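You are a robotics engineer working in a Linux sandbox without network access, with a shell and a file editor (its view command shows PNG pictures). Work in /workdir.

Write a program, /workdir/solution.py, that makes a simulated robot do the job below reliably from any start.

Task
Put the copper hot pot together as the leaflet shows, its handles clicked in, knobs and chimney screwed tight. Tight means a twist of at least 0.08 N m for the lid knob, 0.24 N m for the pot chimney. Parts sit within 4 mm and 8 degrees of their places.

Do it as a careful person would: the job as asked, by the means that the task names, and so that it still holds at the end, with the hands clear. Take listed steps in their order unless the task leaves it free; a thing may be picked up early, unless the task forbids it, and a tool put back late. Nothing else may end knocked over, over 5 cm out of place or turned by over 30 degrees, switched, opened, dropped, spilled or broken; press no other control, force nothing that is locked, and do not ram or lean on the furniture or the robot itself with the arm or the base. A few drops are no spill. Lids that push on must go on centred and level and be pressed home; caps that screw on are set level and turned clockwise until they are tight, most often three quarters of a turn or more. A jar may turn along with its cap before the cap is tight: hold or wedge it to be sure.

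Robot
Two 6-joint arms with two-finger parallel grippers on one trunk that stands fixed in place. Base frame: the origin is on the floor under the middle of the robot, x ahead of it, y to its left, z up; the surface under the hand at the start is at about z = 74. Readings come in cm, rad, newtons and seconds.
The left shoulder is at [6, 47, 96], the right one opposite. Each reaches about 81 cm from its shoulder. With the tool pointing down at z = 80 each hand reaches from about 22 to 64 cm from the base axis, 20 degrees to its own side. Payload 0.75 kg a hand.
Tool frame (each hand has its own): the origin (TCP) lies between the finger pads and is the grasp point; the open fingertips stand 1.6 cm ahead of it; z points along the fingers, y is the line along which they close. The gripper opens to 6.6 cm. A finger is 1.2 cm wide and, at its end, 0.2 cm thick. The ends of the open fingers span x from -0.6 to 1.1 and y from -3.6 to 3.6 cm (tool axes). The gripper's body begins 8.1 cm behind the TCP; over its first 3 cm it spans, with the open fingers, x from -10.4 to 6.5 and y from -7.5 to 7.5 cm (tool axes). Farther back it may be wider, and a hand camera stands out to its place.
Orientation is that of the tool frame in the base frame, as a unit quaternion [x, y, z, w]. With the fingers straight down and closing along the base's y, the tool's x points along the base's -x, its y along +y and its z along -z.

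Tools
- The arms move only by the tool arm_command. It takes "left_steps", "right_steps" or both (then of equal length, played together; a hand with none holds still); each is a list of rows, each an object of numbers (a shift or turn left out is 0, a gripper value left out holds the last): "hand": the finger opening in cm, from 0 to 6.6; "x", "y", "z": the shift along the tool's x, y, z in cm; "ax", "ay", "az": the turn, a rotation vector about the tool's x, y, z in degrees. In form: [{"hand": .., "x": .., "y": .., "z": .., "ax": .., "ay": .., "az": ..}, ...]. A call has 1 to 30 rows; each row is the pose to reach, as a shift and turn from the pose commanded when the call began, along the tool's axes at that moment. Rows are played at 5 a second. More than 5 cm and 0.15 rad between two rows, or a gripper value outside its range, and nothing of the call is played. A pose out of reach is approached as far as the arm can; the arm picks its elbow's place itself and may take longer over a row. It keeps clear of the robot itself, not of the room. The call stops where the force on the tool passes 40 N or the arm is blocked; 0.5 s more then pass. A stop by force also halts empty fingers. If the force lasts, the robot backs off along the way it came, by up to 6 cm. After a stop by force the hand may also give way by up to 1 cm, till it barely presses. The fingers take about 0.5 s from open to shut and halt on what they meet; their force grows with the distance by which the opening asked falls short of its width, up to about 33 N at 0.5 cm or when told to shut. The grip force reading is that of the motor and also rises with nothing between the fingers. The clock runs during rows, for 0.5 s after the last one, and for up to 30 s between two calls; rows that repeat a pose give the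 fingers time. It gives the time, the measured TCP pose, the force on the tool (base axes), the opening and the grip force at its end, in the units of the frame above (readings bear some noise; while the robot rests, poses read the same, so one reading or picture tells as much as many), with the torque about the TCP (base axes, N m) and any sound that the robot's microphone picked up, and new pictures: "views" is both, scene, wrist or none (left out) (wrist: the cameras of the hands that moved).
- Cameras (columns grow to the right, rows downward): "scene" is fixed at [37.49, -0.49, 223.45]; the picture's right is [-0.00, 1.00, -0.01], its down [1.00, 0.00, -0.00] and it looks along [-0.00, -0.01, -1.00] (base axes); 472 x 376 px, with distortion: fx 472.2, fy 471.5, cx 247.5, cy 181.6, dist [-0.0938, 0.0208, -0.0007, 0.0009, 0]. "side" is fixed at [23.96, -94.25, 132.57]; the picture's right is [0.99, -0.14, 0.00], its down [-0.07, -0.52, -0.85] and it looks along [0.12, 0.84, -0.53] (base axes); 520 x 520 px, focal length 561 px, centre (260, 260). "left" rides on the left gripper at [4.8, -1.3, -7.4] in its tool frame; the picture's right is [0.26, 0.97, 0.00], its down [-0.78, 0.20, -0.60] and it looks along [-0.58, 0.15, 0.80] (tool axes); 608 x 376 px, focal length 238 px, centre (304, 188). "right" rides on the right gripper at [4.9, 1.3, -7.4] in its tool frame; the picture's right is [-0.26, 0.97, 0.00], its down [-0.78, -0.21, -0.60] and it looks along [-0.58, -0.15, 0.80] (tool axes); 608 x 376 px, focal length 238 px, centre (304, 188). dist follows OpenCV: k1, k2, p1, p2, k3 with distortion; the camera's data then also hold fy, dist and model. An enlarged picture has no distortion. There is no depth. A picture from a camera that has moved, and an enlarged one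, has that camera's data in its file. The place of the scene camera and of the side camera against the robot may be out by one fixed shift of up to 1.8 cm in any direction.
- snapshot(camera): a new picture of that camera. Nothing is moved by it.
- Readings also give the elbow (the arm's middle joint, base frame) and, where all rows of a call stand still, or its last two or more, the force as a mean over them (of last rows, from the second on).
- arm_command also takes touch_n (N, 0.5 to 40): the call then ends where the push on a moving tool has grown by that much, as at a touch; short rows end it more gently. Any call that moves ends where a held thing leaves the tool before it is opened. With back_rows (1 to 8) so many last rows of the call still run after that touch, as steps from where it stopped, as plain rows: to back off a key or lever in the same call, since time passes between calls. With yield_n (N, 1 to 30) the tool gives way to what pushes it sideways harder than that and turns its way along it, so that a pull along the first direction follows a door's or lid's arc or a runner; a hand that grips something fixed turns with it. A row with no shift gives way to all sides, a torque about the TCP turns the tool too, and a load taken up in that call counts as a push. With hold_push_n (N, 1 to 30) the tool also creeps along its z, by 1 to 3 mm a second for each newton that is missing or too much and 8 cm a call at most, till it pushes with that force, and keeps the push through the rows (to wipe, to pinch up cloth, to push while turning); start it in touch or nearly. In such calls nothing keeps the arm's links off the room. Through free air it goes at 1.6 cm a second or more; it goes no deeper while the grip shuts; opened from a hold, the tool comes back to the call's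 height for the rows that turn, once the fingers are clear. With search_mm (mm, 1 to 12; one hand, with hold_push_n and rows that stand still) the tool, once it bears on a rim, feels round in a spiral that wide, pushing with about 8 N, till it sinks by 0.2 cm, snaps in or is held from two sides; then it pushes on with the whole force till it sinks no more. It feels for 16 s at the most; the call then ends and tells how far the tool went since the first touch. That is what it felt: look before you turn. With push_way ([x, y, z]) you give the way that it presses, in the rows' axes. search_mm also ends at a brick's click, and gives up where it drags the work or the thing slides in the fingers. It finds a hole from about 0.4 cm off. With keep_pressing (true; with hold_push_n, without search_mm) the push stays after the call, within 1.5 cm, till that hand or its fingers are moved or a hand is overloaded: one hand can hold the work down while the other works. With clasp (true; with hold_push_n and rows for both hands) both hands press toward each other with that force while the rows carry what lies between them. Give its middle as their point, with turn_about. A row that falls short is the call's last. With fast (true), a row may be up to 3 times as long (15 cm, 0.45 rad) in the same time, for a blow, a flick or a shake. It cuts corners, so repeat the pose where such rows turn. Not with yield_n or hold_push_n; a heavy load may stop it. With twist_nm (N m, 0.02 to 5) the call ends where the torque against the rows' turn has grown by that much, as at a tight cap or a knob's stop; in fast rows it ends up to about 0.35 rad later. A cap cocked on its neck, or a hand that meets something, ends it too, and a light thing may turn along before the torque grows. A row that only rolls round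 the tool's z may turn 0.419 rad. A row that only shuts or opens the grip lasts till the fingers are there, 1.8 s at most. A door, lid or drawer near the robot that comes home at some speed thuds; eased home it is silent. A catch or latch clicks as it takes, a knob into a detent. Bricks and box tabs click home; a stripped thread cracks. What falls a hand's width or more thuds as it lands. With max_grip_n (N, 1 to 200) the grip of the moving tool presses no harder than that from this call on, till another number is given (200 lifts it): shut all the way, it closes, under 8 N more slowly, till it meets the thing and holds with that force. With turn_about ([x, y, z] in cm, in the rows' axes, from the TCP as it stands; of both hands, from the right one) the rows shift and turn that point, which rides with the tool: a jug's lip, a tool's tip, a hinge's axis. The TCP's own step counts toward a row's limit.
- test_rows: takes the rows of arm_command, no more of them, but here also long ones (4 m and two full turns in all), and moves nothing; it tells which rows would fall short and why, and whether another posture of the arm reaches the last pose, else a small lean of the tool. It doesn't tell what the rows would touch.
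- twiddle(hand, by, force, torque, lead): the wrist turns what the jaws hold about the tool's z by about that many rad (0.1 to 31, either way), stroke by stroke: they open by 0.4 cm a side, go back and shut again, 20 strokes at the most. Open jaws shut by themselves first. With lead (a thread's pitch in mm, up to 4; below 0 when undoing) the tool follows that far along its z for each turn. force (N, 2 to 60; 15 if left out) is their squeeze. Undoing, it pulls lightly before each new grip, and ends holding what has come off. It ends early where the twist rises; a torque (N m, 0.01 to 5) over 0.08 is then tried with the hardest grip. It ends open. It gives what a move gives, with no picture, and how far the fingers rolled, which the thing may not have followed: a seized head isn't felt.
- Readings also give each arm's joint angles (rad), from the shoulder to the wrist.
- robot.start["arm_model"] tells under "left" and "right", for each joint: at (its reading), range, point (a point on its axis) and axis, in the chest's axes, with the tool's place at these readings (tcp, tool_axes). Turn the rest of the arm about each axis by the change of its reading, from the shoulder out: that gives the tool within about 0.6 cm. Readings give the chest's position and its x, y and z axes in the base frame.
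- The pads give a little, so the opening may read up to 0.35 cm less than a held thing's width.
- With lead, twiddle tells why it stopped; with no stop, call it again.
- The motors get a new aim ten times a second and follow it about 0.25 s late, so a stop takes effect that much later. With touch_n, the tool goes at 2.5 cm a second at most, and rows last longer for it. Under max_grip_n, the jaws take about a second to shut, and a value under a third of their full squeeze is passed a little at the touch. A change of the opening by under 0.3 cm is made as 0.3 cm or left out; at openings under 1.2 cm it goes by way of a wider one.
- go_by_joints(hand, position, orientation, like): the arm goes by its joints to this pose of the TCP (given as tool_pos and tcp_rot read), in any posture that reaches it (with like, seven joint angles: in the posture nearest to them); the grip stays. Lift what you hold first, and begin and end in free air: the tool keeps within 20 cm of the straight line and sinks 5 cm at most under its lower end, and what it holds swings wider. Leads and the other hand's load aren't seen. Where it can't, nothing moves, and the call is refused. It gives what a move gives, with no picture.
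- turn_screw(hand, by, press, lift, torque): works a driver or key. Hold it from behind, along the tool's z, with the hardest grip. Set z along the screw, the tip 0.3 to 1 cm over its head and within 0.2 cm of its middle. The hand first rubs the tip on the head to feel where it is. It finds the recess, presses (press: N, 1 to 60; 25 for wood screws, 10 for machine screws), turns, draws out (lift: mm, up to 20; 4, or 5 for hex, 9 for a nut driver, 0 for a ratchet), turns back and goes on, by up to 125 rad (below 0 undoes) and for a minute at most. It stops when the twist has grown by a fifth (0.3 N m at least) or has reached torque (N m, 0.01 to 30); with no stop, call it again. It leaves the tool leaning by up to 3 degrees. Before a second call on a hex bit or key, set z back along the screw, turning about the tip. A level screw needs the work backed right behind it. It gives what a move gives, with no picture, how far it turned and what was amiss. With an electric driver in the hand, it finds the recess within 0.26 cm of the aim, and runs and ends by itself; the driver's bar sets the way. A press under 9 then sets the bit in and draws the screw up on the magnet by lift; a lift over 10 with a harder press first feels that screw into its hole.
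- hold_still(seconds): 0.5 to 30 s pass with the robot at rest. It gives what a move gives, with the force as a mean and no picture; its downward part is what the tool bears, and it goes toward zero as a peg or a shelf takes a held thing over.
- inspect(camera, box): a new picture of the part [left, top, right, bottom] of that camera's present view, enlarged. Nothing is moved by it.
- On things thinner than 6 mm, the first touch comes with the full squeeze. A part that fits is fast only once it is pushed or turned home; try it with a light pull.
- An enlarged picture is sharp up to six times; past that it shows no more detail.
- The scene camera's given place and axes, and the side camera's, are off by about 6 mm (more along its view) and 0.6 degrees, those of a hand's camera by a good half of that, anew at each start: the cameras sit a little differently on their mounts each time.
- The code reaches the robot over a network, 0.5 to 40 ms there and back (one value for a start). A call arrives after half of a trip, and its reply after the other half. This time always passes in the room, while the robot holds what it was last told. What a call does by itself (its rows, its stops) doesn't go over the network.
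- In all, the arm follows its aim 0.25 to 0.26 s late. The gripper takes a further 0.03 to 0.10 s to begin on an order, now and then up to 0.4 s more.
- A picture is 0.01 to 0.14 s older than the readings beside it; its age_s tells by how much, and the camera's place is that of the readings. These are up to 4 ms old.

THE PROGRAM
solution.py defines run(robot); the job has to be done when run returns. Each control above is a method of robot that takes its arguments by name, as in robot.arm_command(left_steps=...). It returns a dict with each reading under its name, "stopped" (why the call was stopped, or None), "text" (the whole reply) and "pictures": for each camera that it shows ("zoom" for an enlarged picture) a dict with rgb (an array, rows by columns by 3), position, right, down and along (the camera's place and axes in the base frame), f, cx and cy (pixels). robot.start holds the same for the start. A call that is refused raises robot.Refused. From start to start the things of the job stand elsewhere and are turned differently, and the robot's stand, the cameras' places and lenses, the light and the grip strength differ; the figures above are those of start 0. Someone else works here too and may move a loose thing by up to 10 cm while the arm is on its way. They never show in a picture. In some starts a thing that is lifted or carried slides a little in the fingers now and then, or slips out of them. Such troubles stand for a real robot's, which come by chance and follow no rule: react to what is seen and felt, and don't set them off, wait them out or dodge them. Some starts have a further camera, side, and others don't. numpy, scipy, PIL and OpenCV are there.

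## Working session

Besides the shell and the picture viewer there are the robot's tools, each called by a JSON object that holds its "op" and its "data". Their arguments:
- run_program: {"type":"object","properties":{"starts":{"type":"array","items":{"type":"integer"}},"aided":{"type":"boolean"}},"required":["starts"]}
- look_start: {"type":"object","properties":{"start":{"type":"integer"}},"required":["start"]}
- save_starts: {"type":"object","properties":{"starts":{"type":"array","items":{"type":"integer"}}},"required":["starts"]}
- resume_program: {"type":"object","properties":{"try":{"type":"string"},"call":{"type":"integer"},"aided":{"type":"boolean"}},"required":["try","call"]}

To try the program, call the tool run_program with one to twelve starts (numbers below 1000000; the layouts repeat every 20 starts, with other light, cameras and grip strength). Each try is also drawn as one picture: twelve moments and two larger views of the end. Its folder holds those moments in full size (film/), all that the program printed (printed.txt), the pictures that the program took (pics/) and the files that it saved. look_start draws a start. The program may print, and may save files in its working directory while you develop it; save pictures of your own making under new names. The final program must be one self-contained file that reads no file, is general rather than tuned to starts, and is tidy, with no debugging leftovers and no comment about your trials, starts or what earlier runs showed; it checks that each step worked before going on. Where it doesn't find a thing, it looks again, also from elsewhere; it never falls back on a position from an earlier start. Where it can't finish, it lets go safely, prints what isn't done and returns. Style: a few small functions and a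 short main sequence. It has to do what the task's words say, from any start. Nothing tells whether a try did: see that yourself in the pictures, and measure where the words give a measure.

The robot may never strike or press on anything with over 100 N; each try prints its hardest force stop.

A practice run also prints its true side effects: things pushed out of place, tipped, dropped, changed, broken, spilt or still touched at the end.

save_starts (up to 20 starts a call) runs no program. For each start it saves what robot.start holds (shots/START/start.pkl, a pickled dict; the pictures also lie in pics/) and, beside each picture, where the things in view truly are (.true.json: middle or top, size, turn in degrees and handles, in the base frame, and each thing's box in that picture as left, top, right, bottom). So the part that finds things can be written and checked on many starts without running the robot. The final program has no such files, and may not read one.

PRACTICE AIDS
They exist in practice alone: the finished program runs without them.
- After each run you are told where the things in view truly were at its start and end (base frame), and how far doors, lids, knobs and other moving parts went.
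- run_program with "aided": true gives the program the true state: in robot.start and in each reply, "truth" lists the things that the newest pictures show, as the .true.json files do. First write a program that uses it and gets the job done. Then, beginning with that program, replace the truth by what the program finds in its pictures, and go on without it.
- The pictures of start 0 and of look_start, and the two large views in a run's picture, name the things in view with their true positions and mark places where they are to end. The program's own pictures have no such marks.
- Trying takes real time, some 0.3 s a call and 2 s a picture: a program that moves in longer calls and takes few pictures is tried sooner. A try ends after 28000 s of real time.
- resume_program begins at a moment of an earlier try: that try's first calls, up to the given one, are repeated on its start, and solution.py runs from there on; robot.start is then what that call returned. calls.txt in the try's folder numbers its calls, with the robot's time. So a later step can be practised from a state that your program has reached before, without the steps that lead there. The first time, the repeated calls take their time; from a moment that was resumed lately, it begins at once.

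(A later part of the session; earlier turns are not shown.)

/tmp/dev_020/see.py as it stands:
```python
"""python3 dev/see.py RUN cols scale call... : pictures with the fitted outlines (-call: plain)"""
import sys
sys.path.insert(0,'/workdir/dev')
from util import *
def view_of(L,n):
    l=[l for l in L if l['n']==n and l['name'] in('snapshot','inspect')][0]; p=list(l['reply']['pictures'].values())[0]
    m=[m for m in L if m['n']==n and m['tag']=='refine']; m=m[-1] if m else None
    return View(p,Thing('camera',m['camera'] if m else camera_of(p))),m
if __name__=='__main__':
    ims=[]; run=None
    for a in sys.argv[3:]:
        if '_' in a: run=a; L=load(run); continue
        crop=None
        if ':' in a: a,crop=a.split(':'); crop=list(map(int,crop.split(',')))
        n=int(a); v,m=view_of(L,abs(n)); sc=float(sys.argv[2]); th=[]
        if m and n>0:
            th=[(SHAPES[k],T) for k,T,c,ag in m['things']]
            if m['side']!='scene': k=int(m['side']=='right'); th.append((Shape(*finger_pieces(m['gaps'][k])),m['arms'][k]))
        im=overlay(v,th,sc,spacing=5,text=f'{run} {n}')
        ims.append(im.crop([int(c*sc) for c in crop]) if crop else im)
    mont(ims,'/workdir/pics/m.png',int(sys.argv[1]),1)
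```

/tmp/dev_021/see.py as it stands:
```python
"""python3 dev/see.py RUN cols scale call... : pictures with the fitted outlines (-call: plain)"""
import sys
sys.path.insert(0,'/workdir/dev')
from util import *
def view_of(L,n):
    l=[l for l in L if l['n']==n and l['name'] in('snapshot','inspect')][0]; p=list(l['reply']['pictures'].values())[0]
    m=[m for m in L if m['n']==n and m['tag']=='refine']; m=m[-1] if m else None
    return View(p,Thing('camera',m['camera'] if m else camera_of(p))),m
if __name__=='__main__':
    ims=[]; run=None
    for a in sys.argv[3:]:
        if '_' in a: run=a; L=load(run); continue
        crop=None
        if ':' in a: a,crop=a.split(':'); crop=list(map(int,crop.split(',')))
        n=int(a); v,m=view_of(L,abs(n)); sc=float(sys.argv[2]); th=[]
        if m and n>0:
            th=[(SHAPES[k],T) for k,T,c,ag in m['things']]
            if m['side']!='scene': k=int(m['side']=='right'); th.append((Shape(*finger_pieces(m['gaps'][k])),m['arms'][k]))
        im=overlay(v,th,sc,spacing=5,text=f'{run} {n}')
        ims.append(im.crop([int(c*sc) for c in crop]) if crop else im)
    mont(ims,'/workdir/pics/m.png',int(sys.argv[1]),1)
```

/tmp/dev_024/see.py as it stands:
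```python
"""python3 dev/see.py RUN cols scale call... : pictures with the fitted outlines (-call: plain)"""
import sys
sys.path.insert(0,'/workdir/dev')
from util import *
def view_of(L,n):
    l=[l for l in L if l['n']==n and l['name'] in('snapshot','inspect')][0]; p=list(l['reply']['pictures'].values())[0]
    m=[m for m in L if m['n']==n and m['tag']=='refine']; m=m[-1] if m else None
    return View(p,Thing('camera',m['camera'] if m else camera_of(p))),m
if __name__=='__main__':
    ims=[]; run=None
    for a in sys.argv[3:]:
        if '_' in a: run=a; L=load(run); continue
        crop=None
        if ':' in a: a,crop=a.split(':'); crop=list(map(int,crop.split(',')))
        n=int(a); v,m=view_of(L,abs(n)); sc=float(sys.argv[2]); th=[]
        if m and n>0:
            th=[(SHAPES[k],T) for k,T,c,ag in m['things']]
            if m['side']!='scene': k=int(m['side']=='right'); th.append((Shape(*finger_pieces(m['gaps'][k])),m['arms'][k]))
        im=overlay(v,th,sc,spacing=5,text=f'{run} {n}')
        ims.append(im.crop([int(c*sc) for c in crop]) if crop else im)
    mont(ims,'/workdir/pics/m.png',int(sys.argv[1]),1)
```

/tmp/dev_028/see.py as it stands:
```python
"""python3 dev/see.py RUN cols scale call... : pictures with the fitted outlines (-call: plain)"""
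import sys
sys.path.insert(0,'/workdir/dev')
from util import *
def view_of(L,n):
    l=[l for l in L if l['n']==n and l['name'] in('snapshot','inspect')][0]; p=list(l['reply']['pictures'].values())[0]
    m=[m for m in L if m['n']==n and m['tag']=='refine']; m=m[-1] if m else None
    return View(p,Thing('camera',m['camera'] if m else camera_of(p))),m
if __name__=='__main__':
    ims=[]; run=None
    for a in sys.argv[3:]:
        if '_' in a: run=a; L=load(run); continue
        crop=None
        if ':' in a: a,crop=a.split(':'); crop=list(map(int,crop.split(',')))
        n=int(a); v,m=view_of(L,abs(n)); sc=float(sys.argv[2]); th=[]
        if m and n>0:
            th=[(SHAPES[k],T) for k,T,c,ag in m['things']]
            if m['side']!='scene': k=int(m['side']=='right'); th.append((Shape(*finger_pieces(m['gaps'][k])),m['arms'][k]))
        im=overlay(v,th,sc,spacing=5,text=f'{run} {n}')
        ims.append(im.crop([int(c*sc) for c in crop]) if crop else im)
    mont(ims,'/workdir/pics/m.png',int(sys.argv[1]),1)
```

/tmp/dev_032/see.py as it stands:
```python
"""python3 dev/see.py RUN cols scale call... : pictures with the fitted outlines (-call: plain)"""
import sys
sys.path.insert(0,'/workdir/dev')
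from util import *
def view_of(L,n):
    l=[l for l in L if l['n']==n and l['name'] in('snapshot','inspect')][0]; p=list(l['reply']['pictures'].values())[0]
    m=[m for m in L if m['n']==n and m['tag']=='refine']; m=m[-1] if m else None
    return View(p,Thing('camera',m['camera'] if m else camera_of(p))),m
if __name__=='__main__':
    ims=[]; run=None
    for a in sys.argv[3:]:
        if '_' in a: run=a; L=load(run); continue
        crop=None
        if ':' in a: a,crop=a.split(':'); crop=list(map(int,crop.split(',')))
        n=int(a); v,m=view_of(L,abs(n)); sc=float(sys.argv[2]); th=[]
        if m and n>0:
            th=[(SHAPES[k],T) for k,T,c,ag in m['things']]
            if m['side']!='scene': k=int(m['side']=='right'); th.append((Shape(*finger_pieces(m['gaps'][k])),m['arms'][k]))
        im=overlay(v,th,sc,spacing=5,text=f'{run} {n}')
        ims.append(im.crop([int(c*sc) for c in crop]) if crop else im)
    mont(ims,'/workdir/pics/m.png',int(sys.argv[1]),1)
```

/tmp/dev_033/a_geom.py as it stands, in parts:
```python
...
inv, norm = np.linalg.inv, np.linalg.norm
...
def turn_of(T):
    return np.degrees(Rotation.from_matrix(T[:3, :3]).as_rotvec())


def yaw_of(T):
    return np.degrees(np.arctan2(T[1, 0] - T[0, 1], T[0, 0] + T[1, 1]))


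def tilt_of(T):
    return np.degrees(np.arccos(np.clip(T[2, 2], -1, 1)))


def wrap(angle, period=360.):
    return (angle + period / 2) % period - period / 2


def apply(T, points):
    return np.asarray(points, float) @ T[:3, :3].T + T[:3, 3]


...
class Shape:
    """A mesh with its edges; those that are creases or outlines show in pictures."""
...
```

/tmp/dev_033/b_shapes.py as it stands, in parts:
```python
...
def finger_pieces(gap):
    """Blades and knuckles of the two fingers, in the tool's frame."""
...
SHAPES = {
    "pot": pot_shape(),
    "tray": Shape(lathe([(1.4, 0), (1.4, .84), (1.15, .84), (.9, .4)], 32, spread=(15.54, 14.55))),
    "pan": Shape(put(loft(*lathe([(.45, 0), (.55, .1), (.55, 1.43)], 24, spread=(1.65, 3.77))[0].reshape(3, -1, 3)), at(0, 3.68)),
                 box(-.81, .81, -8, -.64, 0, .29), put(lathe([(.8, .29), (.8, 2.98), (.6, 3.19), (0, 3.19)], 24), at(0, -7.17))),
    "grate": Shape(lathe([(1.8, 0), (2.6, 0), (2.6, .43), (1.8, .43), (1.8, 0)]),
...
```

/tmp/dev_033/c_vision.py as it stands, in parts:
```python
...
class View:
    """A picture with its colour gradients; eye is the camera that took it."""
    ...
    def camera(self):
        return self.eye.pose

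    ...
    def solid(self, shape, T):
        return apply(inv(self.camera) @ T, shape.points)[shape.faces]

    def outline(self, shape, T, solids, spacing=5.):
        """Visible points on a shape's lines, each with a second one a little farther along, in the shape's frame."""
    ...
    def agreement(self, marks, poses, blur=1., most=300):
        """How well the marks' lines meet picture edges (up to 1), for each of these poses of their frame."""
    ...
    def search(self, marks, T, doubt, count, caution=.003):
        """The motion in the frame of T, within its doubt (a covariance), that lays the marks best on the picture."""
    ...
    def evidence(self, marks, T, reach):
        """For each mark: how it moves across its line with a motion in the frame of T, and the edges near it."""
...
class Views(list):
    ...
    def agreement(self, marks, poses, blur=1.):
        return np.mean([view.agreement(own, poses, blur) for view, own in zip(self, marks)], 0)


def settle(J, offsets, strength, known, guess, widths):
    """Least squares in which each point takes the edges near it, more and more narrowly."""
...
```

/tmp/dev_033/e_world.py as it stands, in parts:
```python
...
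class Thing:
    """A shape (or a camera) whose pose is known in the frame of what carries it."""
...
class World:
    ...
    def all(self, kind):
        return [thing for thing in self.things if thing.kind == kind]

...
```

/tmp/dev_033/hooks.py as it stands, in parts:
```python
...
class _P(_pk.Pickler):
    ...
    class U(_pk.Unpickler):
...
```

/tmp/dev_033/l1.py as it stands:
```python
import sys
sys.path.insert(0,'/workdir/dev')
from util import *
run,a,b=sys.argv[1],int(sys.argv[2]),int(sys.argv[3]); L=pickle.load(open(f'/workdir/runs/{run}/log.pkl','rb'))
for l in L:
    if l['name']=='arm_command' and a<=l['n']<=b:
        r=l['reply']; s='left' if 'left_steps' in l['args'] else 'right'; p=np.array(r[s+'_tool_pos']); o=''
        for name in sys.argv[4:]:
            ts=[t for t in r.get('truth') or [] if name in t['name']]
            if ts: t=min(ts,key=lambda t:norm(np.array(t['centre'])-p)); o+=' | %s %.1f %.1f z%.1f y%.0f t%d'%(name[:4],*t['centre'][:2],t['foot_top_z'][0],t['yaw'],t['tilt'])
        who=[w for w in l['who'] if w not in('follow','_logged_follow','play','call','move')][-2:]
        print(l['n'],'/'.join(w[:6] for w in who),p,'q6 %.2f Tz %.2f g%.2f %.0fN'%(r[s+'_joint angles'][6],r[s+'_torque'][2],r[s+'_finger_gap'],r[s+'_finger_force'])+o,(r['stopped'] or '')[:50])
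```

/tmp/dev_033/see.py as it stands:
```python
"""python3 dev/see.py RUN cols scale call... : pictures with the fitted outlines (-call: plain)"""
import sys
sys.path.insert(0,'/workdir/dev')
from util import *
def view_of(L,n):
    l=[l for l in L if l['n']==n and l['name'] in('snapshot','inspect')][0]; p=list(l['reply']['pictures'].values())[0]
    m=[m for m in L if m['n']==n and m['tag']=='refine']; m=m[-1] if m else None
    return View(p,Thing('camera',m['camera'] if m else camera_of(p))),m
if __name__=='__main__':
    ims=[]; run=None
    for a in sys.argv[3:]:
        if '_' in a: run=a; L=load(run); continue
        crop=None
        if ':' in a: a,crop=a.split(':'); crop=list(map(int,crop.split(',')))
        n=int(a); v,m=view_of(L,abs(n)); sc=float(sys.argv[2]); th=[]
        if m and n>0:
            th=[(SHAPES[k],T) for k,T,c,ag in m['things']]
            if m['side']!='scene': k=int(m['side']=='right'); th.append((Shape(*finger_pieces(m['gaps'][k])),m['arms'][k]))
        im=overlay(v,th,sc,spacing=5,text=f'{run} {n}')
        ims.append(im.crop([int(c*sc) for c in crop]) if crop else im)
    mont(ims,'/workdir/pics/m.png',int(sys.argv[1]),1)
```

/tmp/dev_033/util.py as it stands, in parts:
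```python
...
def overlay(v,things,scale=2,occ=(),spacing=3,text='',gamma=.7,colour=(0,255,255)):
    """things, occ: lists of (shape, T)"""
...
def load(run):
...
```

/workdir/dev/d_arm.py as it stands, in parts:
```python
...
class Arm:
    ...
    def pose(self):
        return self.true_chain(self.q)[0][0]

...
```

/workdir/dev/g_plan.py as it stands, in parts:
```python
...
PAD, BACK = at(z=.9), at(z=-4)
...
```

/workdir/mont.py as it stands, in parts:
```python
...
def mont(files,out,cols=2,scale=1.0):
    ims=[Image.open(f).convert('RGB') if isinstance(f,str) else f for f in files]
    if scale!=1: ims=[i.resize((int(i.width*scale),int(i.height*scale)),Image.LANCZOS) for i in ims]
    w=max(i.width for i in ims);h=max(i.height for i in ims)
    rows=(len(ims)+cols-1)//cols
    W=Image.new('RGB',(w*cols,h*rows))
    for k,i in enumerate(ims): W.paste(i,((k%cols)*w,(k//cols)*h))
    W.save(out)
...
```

```bash
cd /workdir; cat dev/f_survey.py; python3 - <<'E'
import sys
sys.path.insert(0,'/workdir/dev')
from util import *
L=pickle.load(open('/workdir/runs/035_start179/log.pkl','rb'))
for l in L:
    if l['n']<20 and l['name']=='mark' and l['tag'] not in('follow','refine'): print(l['n'],{k:v for k,v in l.items() if k not in('name','n')})
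    if l['n']<20 and l['name'] in('inspect','snapshot'): print(l['n'],l['name'],l['args'])
E
```

```text
# ---------------------------------------------------------------- finding things with the scene camera

KIT = {"lid": 2, "pan": 1, "chimney": 1, "cap": 1, "pipe": 1, "charcoal": 1, "grate": 1, "knob": 2, "divider": 4, "handle": 2}
# The turn after which a thing looks the same from above, and the turn between two tries; the others are round.
TURNS = {"tray": (180, 3), "lid": (360, 10), "pan": (360, 8), "grate": (60, 20), "charcoal": (60, 15),
         "divider": (180, 10), "handle": (180, 15)}


def flat(xy, yaw=0.):
    """A spread for something that stands on the table."""
    return [xy, xy, .03, .1, .1, yaw]


def tints(view):
    return np.moveaxis(np.log(cv2.GaussianBlur(view.rgb.astype(np.float32), (0, 0), .8) + 6), 2, 0)


def cue(view, kind):
    """Where the top of a thin part may show from afar (0 to 1): a handle's is golden, a divider's is a bright line."""
    red, _, blue = tints(view)
    if view.fingers or kind not in ("handle", "divider"):
        return np.zeros_like(red)
    if kind == "handle":
        return np.clip((red - blue - np.median(red - blue) - .15) / .4, 0, 1)
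    return np.clip((cv2.morphologyEx(blue, cv2.MORPH_TOPHAT, np.ones((7, 7))) - .15) / .6, 0, 1)


def silhouette(view, shape, T):
    mask = np.zeros(view.rgb.shape[:2], np.uint8)
    faces = view.solid(shape, T)
    for face in np.round(view.pixels(faces[faces[..., 2].min(1) > 1]) * 4).astype(np.int32):
        cv2.fillConvexPoly(mask, face, 1, shift=2)
    return mask


def without(view, things):
    """A picture without the edges that these things explain."""
    plain = copy.copy(view)
    for thing in things + view.fingers:
        plain.free = plain.free * (1 - cv2.dilate(silhouette(view, thing.shape, thing.pose), np.ones((5, 5))))
    plain.dx, plain.dy, plain.fields = view.dx * np.atleast_3d(plain.free), view.dy * np.atleast_3d(plain.free), {}
    return plain


def candidates(view, kind, T, half, count=1, step=.4, shape=None):
    """The poses within a rectangle about T where a shape fits the picture best, with their scores. A hand's
    picture is fuller of chance edges, so it counts for less."""
    shape, (period, turn), hint = shape or SHAPES[kind], TURNS.get(kind, (1e-3, 1e-3)), cue(view, kind) * view.free
    top = np.c_[np.linspace(-1, 1, 9) * (2.6 if kind == "divider" else 1.4), np.zeros(9), np.full(9, shape.points[:, 2].max() - .1)]
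    wide = round(.8 * step * view.f / norm(view.camera[:3, 3] - T[:3, 3]) + .5)

    def score(poses, T, blur, most):
        uv = view.project(top @ poses[:, :3, :3].transpose(0, 2, 1) + poses[:, None, :3, 3]).astype(np.float32)
        lit = cv2.remap(cv2.dilate(hint, np.ones((blur, blur))), uv, None, cv2.INTER_LINEAR).mean(1)
        return view.agreement(view.outline(shape, T, [view.solid(shape, T)], 2.), poses, blur, most) + .7 * lit

    places, yaws = apply(T, lattice(span(half[0], step), span(half[1], step), [0])), np.arange(0, period, turn)
    tries, found = [pose(places, (0, 0, yaw)) for yaw in yaws], []
    scores = np.array([score(poses, at(*T[:3, 3], yaw), wide, 50 if len(places) > 200 else 400) for poses, yaw in zip(tries, yaws)])
    for _ in range(count):
        k, place = np.unravel_index(scores.argmax(), scores.shape)
        scores[:, norm(places - places[place], axis=1) < 2] = -1
        best = tries[k][place]
        for share in (1, .3):
            near = lattice(*[span(1.5 * step, .5 * step)] * 2, [0], [0], [0], span(turn, turn / 3)) * share
            near = best @ pose(near[:, :3], near[:, 3:])
            fine = score(near, best, 1, 300)
            best = near[fine.argmax()]
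        found.append((fine.max() - .15 * len(view.fingers), best))
    return found


def find_trays(view):
    """The poses of the two trays: where there is much green, and a rim about it."""
    red, green, blue = tints(view)
    green, found = np.minimum(green - red, 1.5 * (green - blue) + .15), []
    mask, places = (green > .45 * np.percentile(green, 96)).astype(np.float32), lattice(range(15, 95), range(-90, 90), [TABLE])
    plan = cv2.remap(mask, view.project(places).astype(np.float32).reshape(80, 180, 2), None, cv2.INTER_LINEAR)
    cover = cv2.blur(plan, (33, 33), borderType=cv2.BORDER_CONSTANT).ravel()
    for _ in range(3):
        place = places[cover.argmax()]
        found += candidates(view, "tray", at(*place), (4.5, 4.5), step=.5) if cover.max() > .2 else []
        cover[norm(places - place, axis=1) < 36] = 0
    mark('trays', scores=np.array([one[0] for one in found]))
    return [T for score, T in sorted(found, key=lambda one: -one[0])[:2] if score > .3]


def find_front(world, view):
    """Where the table's front edge runs: the first long straight edge before the trays."""
    trays = np.array([tray.pose[:2, 3] for tray in world.all("tray")])
    marks = np.array([[(0, y, 0), (0, y + .05, 0)] for y in np.linspace(trays[:, 1].min(), trays[:, 1].max(), 120)])
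    tries = lattice(trays[:, 0].min() - np.arange(16, 26, .15), [0], [TABLE], [0], [0], span(3, .3))
    score = view.agreement(marks, pose(tries[:, :3], tries[:, 3:]))
    return tries[np.argmax(score > .9 * score.max()), 0]


def missing(world):
    return [kind for kind, count in KIT.items() if len(world.all(kind)) < count]


def find_parts(world, views, trays):
    """Adds the missing parts that show in pictures of the trays."""
    views = [without(view, [t for t in world.things if t.kind != "tray"]) for view in views]
    for kind in missing(world):
        found = [(*one, tray) for view, tray in zip(views, trays)
                 for one in candidates(view, kind, tray.pose @ at(z=TRAY - TABLE), (15.5, 14.5), KIT[kind] + 2)]
        for score, T, tray in sorted(found, key=lambda one: -one[0]):
            if score > .3 and kind in missing(world) and all(norm(T[:2, 3] - t.pose[:2, 3]) > 2.5 for t in world.all(kind)):
                part = world.add(Thing(kind, inv(tray.pose) @ T, tray), flat(4, 5))
                if kind == "lid":
                    world.add(Thing("stud", at(0, -6.46, .1), part), flat(.02))
        views = [without(view, world.all(kind)) for view in views]


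def survey(world):
    """Finds the trays, the pot and the parts."""
    for _ in range(4):
        whole = world.overhead_view()
        found = find_trays(whole)
        if len(found) == 2:
            break
    else:
        raise Mishap("the trays are not to be found")
    trays = [world.add(Thing("tray", T), flat(5, 5)) for T in found]
    views = [world.overhead_view(tray.pose, (18, 17)) for tray in trays]
    rough = candidates(whole, "pot", at(45, np.mean([tray.pose[1, 3] for tray in trays]), TABLE), (20, 20), 1, .6)[0][1]
    close = world.overhead_view(rough, (13, 13))
    world.pot = world.add(Thing("pot", candidates(close, "pot", rough, (2.4, 2.4))[0][1]), flat(5, 5))
    world.scan_yaw(close, world.pot, 90)
    for view in [close] + views:
        world.refine(view, [world.pot] + trays, reaches=(4, 2))
    world.front = find_front(world, whole)
    find_parts(world, views, trays)
    for view in views:
        world.refine(view, world.things, reaches=(2, 2))
    for thing in world.things:
        world.blur(thing, flat(.08, .7))
3 snapshot {'camera': 'scene'}
3 {'tag': 'trays', 'scores': array([0.65, 0.71], dtype=float32)}
4 inspect {'camera': 'scene', 'box': [138, 171, 294, 295]}
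5 inspect {'camera': 'scene', 'box': [188, 13, 326, 123]}
6 inspect {'camera': 'scene', 'box': [185, 104, 295, 192]}
6 {'tag': 'yaw', 'by': np.float64(-3.0), 'scores': array([ 0.11, -0.14, -0.07,  0.41, -0.07, -0.06,  0.1 ], dtype=float32)}
8 snapshot {'camera': 'left'}
10 snapshot {'camera': 'left'}
12 snapshot {'camera': 'right'}
14 snapshot {'camera': 'right'}
17 snapshot {'camera': 'left'}
17 {'tag': 'spot', 'kind': 'pot', 'near': np.float32(0.60009295), 'count': 239}
17 {'tag': 'door', 'score': np.float32(-0.22356667)}
18 {'tag': 'checkpoint', 'label': 0}
```

```bash
cd /workdir; python3 dev/see.py 2 2 035_start179 4 5 >/dev/null 2>&1; python3 - <<'E'
import sys
sys.path.insert(0,'/workdir/dev')
from util import *
L=load('035_start179')
ims=[]
refs=[l for l in L if l['tag']=='refine' and l['n']==6][-2:]
for n,m in zip((4,5),refs):
    l=[l for l in L if l['n']==n and l['name']=='inspect'][0]; p=list(l['reply']['pictures'].values())[0]
    v=View(p,Thing('camera',m['camera'])); ims.append(overlay(v,[(SHAPES[k],T) for k,T,c,a in m['things'] if k in('divider','handle')],1.7,spacing=4,gamma=1))
mont(ims,'/workdir/pics/m.png',2,1)
for l in L:
    if l['tag']=='refine' and l['n'] in(6,8,10,12,14): print(l['n'],[(k[:3],'%.0f,%.0f'%tuple(T[:2,3]),'%.2f'%a) for k,T,c,a in l['things'] if k in('divider','handle') and a is not None])
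    if l['tag']=='cut': print(l['n'],l['scores'])
E
```

```text
6 []
6 []
6 []
6 [('div', '44,45', '0.61'), ('han', '53,45', '0.69')]
6 [('div', '34,-41', '0.66'), ('div', '38,-41', '0.64'), ('div', '42,-41', '0.54'), ('han', '30,-41', '0.57')]
8 []
8 [('div', '44,45', '0.41'), ('han', '53,45', '0.54')]
10 [('div', '45,44', '0.38')]
12 []
12 [('div', '35,-41', '0.48'), ('div', '40,-42', '0.51'), ('div', '43,-42', '0.56'), ('han', '32,-41', '0.28')]
14 [('div', '35,-41', '0.47'), ('div', '39,-42', '0.51'), ('div', '43,-42', '0.66'), ('han', '32,-41', '0.05')]
228 [0.76 0.51]
262 [0.76 0.52]
316 [0.74 0.49]
352 [0.54 0.55]
```

View /workdir/pics/m.png

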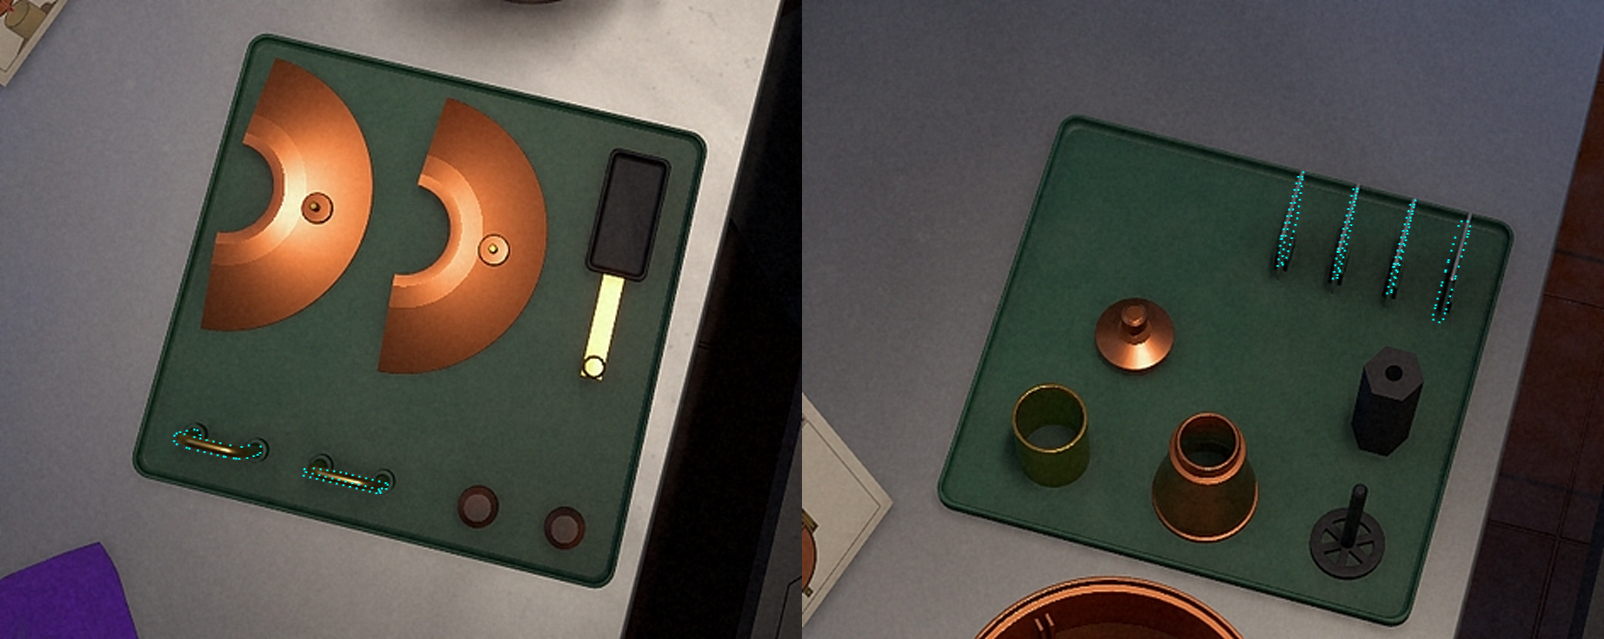

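```bash
cd /workdir; python3 dev/pecks.py 035_start171 600 620 'half lid'; python3 dev/l1.py 035_start171 596 626 'half lid' | cut -c1-140; python3 dev/est.py 035_start171 590 630 lid;  python3 - <<'E'
import sys
sys.path.insert(0,'/workdir/dev')
from util import *
L=pickle.load(open('/workdir/runs/035_start171/log.pkl','rb'))
for l in L:
    if 595<l['n']<625 and l['tag']=='spot': print(l['n'],{k:v for k,v in l.items() if k not in('name','n','tag')})
E
```

```text
612 peck 0.24 est [0.05 4.99] z11.69 yaw179.8 tilt [0.51 0.22] ag 0.75 | true [0.08 5.01] z[11.3 15.5] yaw 178 t3 potT0
617 placed 0.00 est [0.06 5.  ] z11.48 yaw179.4 tilt [-0.03  0.02] ag 0.78 | true [0.08 5.01] z[11.2 15.5] yaw 178 t4 potT0
596 lower_/travel [53.35 18.66 88.14] q6 -1.88 Tz -0.05 g0.46 33N | half 54.8 19.0 z84.4 y-90 t0 
597 lower_/travel [31.59 -2.04 95.23] q6 -2.55 Tz 0.01 g0.46 32N | half 32.4 -3.0 z91.6 y-156 t1 
598 lower_/travel [31.76 -1.96 93.26] q6 -2.54 Tz 0.06 g0.46 33N | half 32.5 -2.9 z89.6 y-156 t1 
600 lower_/reach [31.57 -2.02 91.05] q6 -2.52 Tz 0.06 g0.46 33N | half 32.4 -2.9 z87.4 y-155 t1 
601 lower_/reach [31.77 -2.05 91.07] q6 -2.52 Tz 0.02 g0.46 33N | half 32.6 -3.0 z87.4 y-155 t1 
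603 line_u/reach [31.92 -2.31 90.56] q6 -2.52 Tz 0.05 g0.46 33N | half 32.7 -3.2 z86.9 y-155 t1 
604 line_u/reach [31.92 -2.36 90.68] q6 -2.52 Tz -0.10 g0.46 33N | half 32.7 -3.3 z87.0 y-155 t1 
605 line_u/reach [31.94 -2.45 90.67] q6 -2.52 Tz 0.04 g0.46 33N | half 32.7 -3.4 z87.0 y-156 t1 
607 line_u/reach [31.88 -2.26 90.55] q6 -2.51 Tz -0.01 g0.46 32N | half 32.7 -3.2 z86.8 y-155 t1 
608 line_u/reach [31.94 -2.4  90.58] q6 -2.52 Tz 0.01 g0.46 32N | half 32.7 -3.3 z86.9 y-156 t1 
609 line_u/reach [31.94 -2.4  90.62] q6 -2.52 Tz -0.04 g0.46 33N | half 32.7 -3.3 z86.9 y-155 t1 
611 lower_/sinks [31.95 -2.45 89.33] q6 -2.51 Tz 0.09 g0.46 34N | half 32.8 -3.4 z85.3 y-155 t3 
613 instal/let_go [31.96 -2.45 89.33] q6 -2.51 Tz 0.01 g0.46 33N | half 32.8 -3.4 z85.3 y-155 t3 
614 let_go/grip [32.03 -2.42 89.34] q6 -2.51 Tz 0.06 g1.55 0N | half 32.8 -3.4 z85.2 y-155 t4 
615 instal/let_go [31.19 -2.09 93.33] q6 -2.52 Tz -0.08 g1.55 0N | half 32.8 -3.4 z85.2 y-155 t4 
616 let_go/grip [31.18 -2.15 93.61] q6 -2.52 Tz -0.08 g6.57 0N | half 32.8 -3.4 z85.2 y-155 t4 
620 take/travel [30.45 34.71 81.23] q6 0.17 Tz 0.03 g6.57 0N | half 32.8 -3.4 z85.2 y-155 t4 
622 take/reach [30.6  34.63 79.79] q6 0.16 Tz -0.01 g6.57 0N | half 32.8 -3.4 z85.2 y-155 t4 
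624 take/reach [30.69 34.61 79.72] q6 0.17 Tz 0.01 g4.55 0N | half 32.8 -3.4 z85.2 y-155 t4 
625 take/reach [30.57 34.66 77.18] q6 0.17 Tz 0.06 g4.55 0N | half 32.8 -3.4 z85.2 y-155 t4 
626 take/reach [30.85 34.56 77.31] q6 0.15 Tz -0.02 g4.55 0N | half 32.8 -3.4 z85.2 y-155 t4 
590 fetch/take/look tray ag 0.80 err [-3.2  2.6 -5.5] others  yaw -86/-87 tilt 1/0
595 fetch/lift/look left ag 0.68 err [-3.4  2.1 -5.8] others  yaw -87/-89 tilt 1/0
599 bring_i/lower_i/look left ag 0.45 err [-4.4 -1.8 -7.7] others [-4.2 -1.6] yaw -153/-156 tilt 0/1
602 bring_i/lower_i/look left ag 0.50 err [-3.8 -1.9 -8.6] others [-4.3 -1.7] yaw -153/-155 tilt 0/1
606 lower_i/line_up/look left ag 0.51 err [-4.7 -1.5 -8.2] others [-4.3 -1.7] yaw -153/-156 tilt 0/1
610 lower_i/line_up/look left ag 0.48 err [-4.2 -1.1 -8. ] others [-4.3 -1.7] yaw -153/-155 tilt 0/1
612 bring_i/lower_i/look left ag 0.75 err [-3.9 -1.6 -8.8] others [-4.3 -1.7] yaw -153/-155 tilt 1/3
617 persist/install/look pot ag 0.78 err [-4.1 -1.6 -9.9] others [-4.3 -1.7] yaw -154/-155 tilt 0/4
621 fetch/take/look pot ag 0.00 err [-4.1 -1.8 -9.9] others [-1.2 -1.5] yaw -154/-155 tilt 0/4
623 fetch/take/look pot ag 0.00 err [-4.1 -1.8 -9.9] others [-1.4 -1.5] yaw -154/-155 tilt 0/4
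630 fetch/lift/look pot ag 0.00 err [-4.1 -1.8 -9.9] others [-1.9 -1.3] yaw -154/-155 tilt 0/4
599 {'kind': 'pot', 'near': np.float32(0.74596035), 'count': 448}
599 {'kind': 'lid', 'near': np.float32(0.50270724), 'count': 151}
602 {'kind': 'lid', 'near': np.float32(0.5404975), 'count': 151}
612 {'kind': 'lid', 'near': np.float32(0.6479105), 'count': 126}
617 {'kind': 'lid', 'near': np.float32(0.7570089), 'count': 172}
621 {'kind': 'knob', 'near': np.float32(0.6607271), 'count': 88}
623 {'kind': 'knob', 'near': np.float32(0.45241746), 'count': 200}
```

```bash
cd /workdir; python3 dev/see.py 2 1.5 035_start171 610 -612 617 -617
```

```text
(no output)
```

View /workdir/pics/m.png

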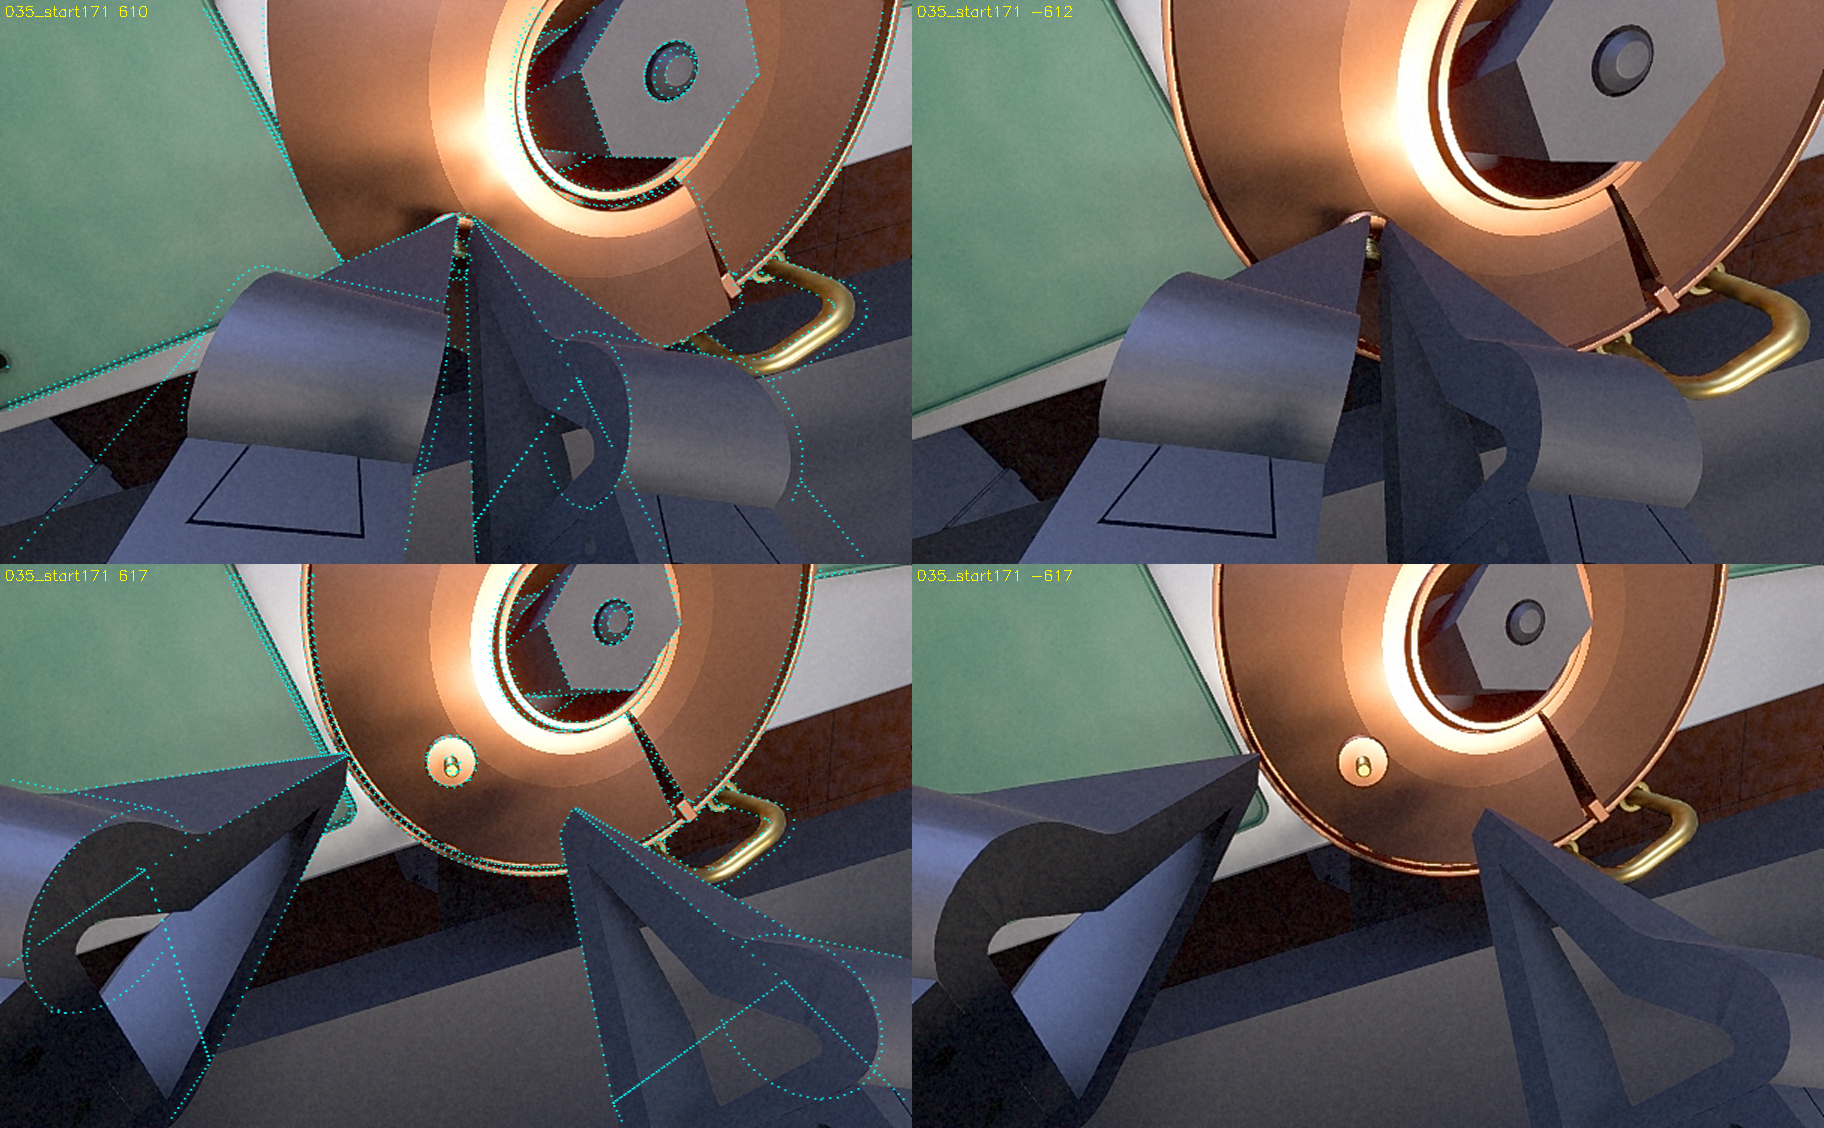

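```bash
cd /workdir; cat > dev/lidyaw.py <<'E'
"""python3 dev/lidyaw.py PREFIX: lid yaw, estimate minus truth, on the tray / after the lift / before the peck; the grip's heading and pitch"""
import sys
sys.path.insert(0,'/workdir/dev')
from util import *
for run in sorted(r for r in os.listdir('/workdir/runs') if r[:3] in sys.argv[1:]):
    L=pickle.load(open(f'/workdir/runs/{run}/log.pkl','rb')); kind=None; row={}; out=[]
    for l in L:
        if l['name'] in('inspect','snapshot'): pic=l
        if l['tag']=='plan': kind=l['kind']
        if l['tag']=='refine' and kind=='lid':
            A=l['arms'][l['side']=='right']; k,T,c,g=min([x for x in l['things'] if x[0]=='lid'],key=lambda x:norm(apply(x[1],(0,-6.5,2))-A[:3,3]))
            ts=[t for t in pic['reply'].get('truth') or [] if 'half lid' in t['name']]
            if ts:
                t=min(ts,key=lambda t:norm(np.array(t['centre'])-apply(T,(0,-5,1.5)))); row[pic['who'][-4]]=wrap(yaw_of(T)-t['yaw'])
                H=inv(T)@A; row['h']=np.degrees(np.arctan2(-H[1,0],-H[0,0])); row['p']=180-tilt_of(H)
        if l['tag']=='peck' and kind=='lid':
            out.append(' '.join('%+.1f'%row.get(w,99) for w in('take','lift','line_up'))+' h%.0f p%.0f %s%.2f'%(row['h'],row['p'],'+' if l['down'] else '-',l['height']))
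    print(run[-3:],' | '.join(out))
E
python3 dev/lidyaw.py 033 035; python3 dev/see.py 2 1.5 035_start171 590 595
```

```text
140 +0.1 -0.7 -0.6 h-15 p24 +0.25 | -0.1 -0.7 -0.7 h150 p24 +0.12
141 -0.7 -0.1 +0.7 h-15 p24 +0.52 | -0.2 +0.5 +0.5 h90 p9 +0.02
143 +0.2 -0.4 +0.5 h-15 p25 +0.27 | +0.3 +0.2 +0.3 h150 p24 +0.22
144 
145 -0.2 -0.3 -0.6 h-15 p9 +0.11 | -0.1 -0.0 +0.3 h180 p8 +0.06
146 -0.3 -0.3 -0.3 h-15 p16 +0.09 | +0.1 -0.3 -0.6 h180 p16 +0.07
147 -0.4 -0.3 -0.4 h0 p9 +0.13 | +0.0 +0.2 +0.3 h180 p8 +0.07
148 +0.2 +0.2 +0.6 h-15 p15 +0.07 | +0.3 +0.6 -1.4 h162 p18 -0.58 | +0.3 +0.6 -1.5 h162 p19 +0.53
149 +0.2 +0.2 -0.2 h-0 p9 +0.16 | +0.0 -0.1 -0.4 h180 p8 +0.03
154 
157 -0.5 -0.9 -1.2 h-16 p24 +0.04 | -0.7 -0.7 -0.9 h150 p24 +0.13
159 
161 -0.3 +0.6 +1.4 h-15 p25 +0.17 | +0.2 +0.0 +0.4 h75 p8 +0.04
162 -0.2 -0.0 -0.4 h-16 p32 +0.16 | -0.1 -0.2 -0.2 h90 p16 +-0.00
164 -0.3 +0.4 +0.5 h-15 p17 +0.15 | -0.2 -0.0 +0.7 h180 p17 +0.07
170 +0.3 +0.0 +0.1 h-15 p17 +0.15 | +0.6 +0.6 -0.0 h165 p19 +0.21
171 +0.7 +0.4 +0.9 h-14 p26 -0.70 | +0.7 +0.4 +0.9 h-14 p27 +0.14 | +1.0 +1.6 +2.0 h-59 p15 +0.24
172 +0.1 +0.1 -0.0 h-15 p17 +0.19 | +0.0 -0.0 -0.3 h180 p17 +0.18
173 +0.4 -0.0 +0.1 h45 p1 +0.29 | +0.6 +0.8 -0.0 h-150 p16 +0.00
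174 +0.2 +0.1 +0.3 h-15 p18 -0.41 | +0.2 +0.1 +1.1 h-14 p18 +0.15 | +0.4 +0.1 +1.0 h-180 p9 +0.09
175 +0.4 +0.6 +1.1 h-15 p17 +0.18 | +0.4 -0.1 -0.8 h165 p16 +0.22
176 +0.3 +0.0 +0.8 h-15 p25 +0.21 | +0.4 +0.3 +1.5 h75 p8 +0.04
178 -0.6 +0.3 +0.1 h-15 p9 +0.13 | -0.5 -0.1 +0.4 h179 p9 +0.13
179 
```

View /workdir/pics/m.png

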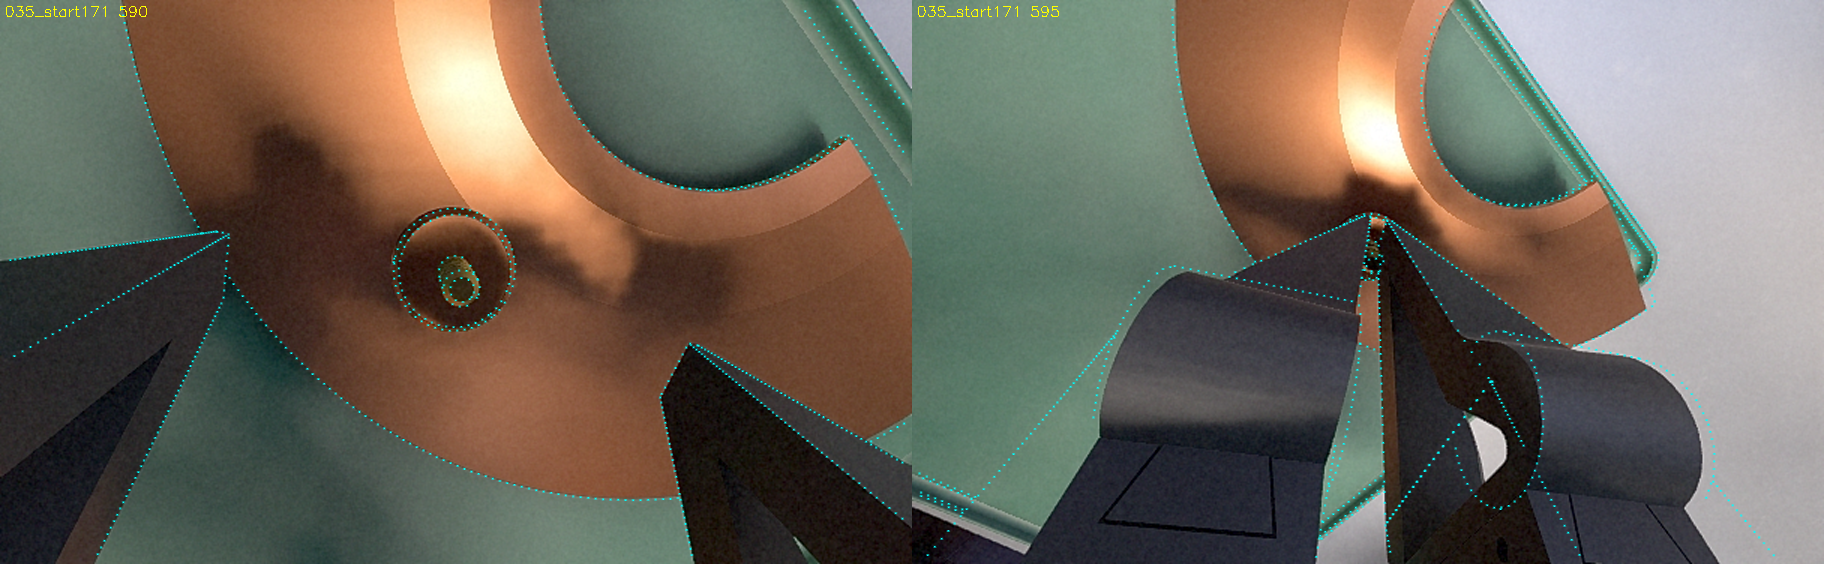

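```bash
cd /workdir; cat > dev/t9.py <<'E'
import sys
sys.path.insert(0,'/workdir/dev')
from util import *
from see import view_of
def free_fit(v,m,spread):
    A=m['arms'][m['side']=='right']; th=m['things']
    k=min([i for i,x in enumerate(th) if x[0]=='lid'],key=lambda i:norm(apply(th[i][1],(0,-6.5,2))-A[:3,3])); T0=T=th[k][1]
    solids=[v.solid(SHAPES[x[0]],x[1]) for x in th]+[v.solid(Shape(*finger_pieces(m['gaps'][m['side']=='right'])),A)]
    marks=v.outline(SHAPES['lid'],T,solids,3.)
    end=abs(marks[:,0,1]-marks[:,1,1])<.01; end&=marks[:,0,1]>-.45
    d=np.diag(spread)**2
    mo=v.search(marks,T,d,3000); T=T@pose(mo[:3],mo[3:])
    for reach in(3,2,2):
        J,o,s=v.evidence(marks,T,reach); x,_=settle(J,o,s,inv(d),np.zeros(6),np.geomspace(reach/2,.7,8)); T=T@pose(x[:3],x[3:])
    return T0,T,A,[v.agreement(mm,U[None])[0] for U in(T0,T) for mm in(marks,marks[end])],np.bincount((marks[end][:,0,0]>0).astype(int),minlength=2)
if __name__=='__main__':
  for run in sys.argv[1:]:
    L=load(run); kind=None
    for l in L:
        if l['name'] in('inspect','snapshot'): pic=l
        if l['tag']=='plan': kind=l['kind']
        if l['tag']=='refine' and kind=='lid' and pic['who'][-4]=='lift':
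            v,m=view_of(L,l['n']); T0,T,A,ag,cnt=free_fit(v,m,(.1,.1,.1,.5,.5,1.5)); D=inv(T0)@T
            print(run[-3:],l['n'],'move',D[:3,3],turn_of(D),'stud in pad',apply(inv(A@PAD)@T0,(0,-6.46,2.5)),apply(inv(A@PAD)@T,(0,-6.46,2.5)),'ag',np.array(ag),cnt)
E
python3 dev/t9.py 035_start171 035_start161 035_start176 035_start174 033_start148 033_start157 035_start175 035_start172
```

```text
171 516 move [ 0.01 -0.    0.  ] [0.01 0.36 0.3 ] stud in pad [ 0.05 -0.01  0.11] [-0.01 -0.    0.13] ag [0.75 0.72 0.76 0.73] [42  8]
171 595 move [ 0.1   0.01 -0.03] [-0.28  0.57 -1.67] stud in pad [-0.19  0.04  0.11] [-0.14 -0.    0.11] ag [0.68 0.43 0.88 0.8 ] [ 0 32]
161 598 move [-0.01 -0.    0.01] [-0.04  0.38  0.51] stud in pad [ 0.02 -0.02  0.17] [-0.05 -0.01  0.19] ag [0.8  0.79 0.81 0.8 ] [37  7]
161 661 move [ 0.   -0.   -0.07] [-0.47  0.19 -0.04] stud in pad [ 0.06 -0.01  0.06] [ 0.04 -0.01  0.08] ag [0.91 0.79 0.91 0.83] [8 0]
176 544 move [-0.07  0.02  0.07] [0.11 0.02 1.31] stud in pad [ 0.15 -0.01  0.21] [0.06 0.03 0.18] ag [0.79 0.76 0.78 0.7 ] [25  6]
176 609 move [ 0.01  0.   -0.1 ] [-0.05 -1.15  0.08] stud in pad [ 0.01 -0.    0.08] [0.02 0.04 0.17] ag [0.83 0.   0.9  0.  ] [3 0]
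174 556 move [ 0.   -0.    0.01] [0.1  0.41 0.34] stud in pad [-0.05 -0.    0.15] [-0.1   0.    0.17] ag [0.84 0.78 0.84 0.79] [33  7]
174 597 move [-0.03 -0.01 -0.06] [-0.25 -0.34 -1.2 ] stud in pad [-0.11  0.01  0.11] [-0.28  0.01  0.16] ag [0.84 0.11 0.87 0.71] [0 8]
148 495 move [-0.01  0.    0.06] [ 0.23 -0.06  0.5 ] stud in pad [-0.04 -0.01  0.16] [-0.09 -0.    0.14] ag [0.8  0.83 0.8  0.84] [30  5]
148 526 move [0.01 0.   0.03] [ 0.09 -0.35 -1.14] stud in pad [-0.07  0.02  0.06] [-0.2   0.06  0.08] ag [0.82 0.83 0.84 0.92] [ 0 25]
157 508 move [-0.08  0.03  0.08] [ 0.28 -0.08  1.38] stud in pad [ 0.15 -0.    0.13] [0.08 0.03 0.11] ag [0.84 0.79 0.82 0.76] [30  7]
157 543 move [-0.03 -0.01  0.05] [ 0.4  -0.62 -1.  ] stud in pad [0.04 0.01 0.12] [-0.08  0.12  0.17] ag [0.87 0.97 0.88 0.97] [ 0 52]
175 511 move [ 0.05 -0.01 -0.01] [0.04 0.48 0.05] stud in pad [-0.1   0.01  0.11] [-0.17  0.02  0.15] ag [0.71 0.73 0.73 0.72] [31  4]
175 551 move [ 0.02 -0.    0.06] [ 0.07 -0.35 -1.23] stud in pad [-0.01  0.02  0.18] [-0.15  0.06  0.16] ag [0.82 0.84 0.84 0.87] [ 0 26]
172 477 move [-0.01 -0.    0.02] [0.18 0.21 0.31] stud in pad [0.13 0.   0.05] [ 0.09 -0.    0.06] ag [0.73 0.73 0.73 0.73] [30  6]
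172 509 move [ 0.  0. -0.] [ 0.08 -0.15  0.84] stud in pad [0.08 0.   0.17] [0.17 0.01 0.15] ag [0.74 0.41 0.74 0.41] [5 2]
```

```bash
cd /workdir; cat > dev/t10.py <<'E'
import sys
sys.path.insert(0,'/workdir/dev')
from util import *
from see import view_of
def fit(v,m,k):
    A=m['arms'][m['side']=='right']; th=m['things']; T=th[k][1]
    solids=[v.solid(SHAPES[x[0]],x[1]) for x in th]+([v.solid(Shape(*finger_pieces(m['gaps'][m['side']=='right'])),A)] if m['side']!='scene' else [])
    marks=v.outline(SHAPES['lid'],T,solids,2.)
    if len(marks)<50: return
    ang=np.degrees(np.arctan2(marks[...,1],abs(marks[...,0]))); end=(abs(ang+2.3)<.05).all(1)
    cnt=np.bincount((marks[end][:,0,0]>0).astype(int),minlength=2)
    if cnt.min()<25: return
    r=(norm(marks[:,0,:2],axis=1)-3.21)/6.75; x=np.zeros(2); d=np.diag((.1,.1,.02,.1,.1,1.5,.3,.3))**2
    for reach in(4,3,2,2):
        mm=marks.copy(); mm[...,1]-=(end*(x[0]*(1-r)+x[1]*r))[:,None]
        J,o,s=v.evidence(mm,T,reach); J=np.c_[J,-J[:,1]*end*(1-r),-J[:,1]*end*r]
        y,_=settle(J,o,s,inv(d),np.zeros(8),np.geomspace(reach/2,.7,8)); T=T@pose(y[:3],y[3:6]); x+=y[6:]
    return np.r_[x,apply(inv(T),v.camera[:3,3]),cnt]
for run in sys.argv[1:]:
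    L=load(run)
    for l in L:
        if l['tag']=='refine' and l['side']=='left' and l['n'] in(8,10,17) or l['tag']=='refine' and l['side']=='left' and 450<l['n']<620 and l['gaps'][0]>6 and 'lid' in l['sought']:
            v,m=view_of(L,l['n'])
            for k,x in enumerate(m['things']):
                if x[0]=='lid' and (o:=fit(v,m,k)) is not None: print(run[-3:],l['n'],o[:2],np.round(o[2:]))
E
python3 dev/t10.py 035_start171 035_start161 035_start176 035_start174 035_start175 | awk '!s[$0]++' | head -40
```

```text
176 604 [-0.07  0.2 ] [ -0. -12.  12.  35.  67.]
174 17 [0.03 0.23] [  1. -18.  21.  34.  41.]
175 570 [0.03 0.04] [-9.  7. 14. 52. 31.]
```

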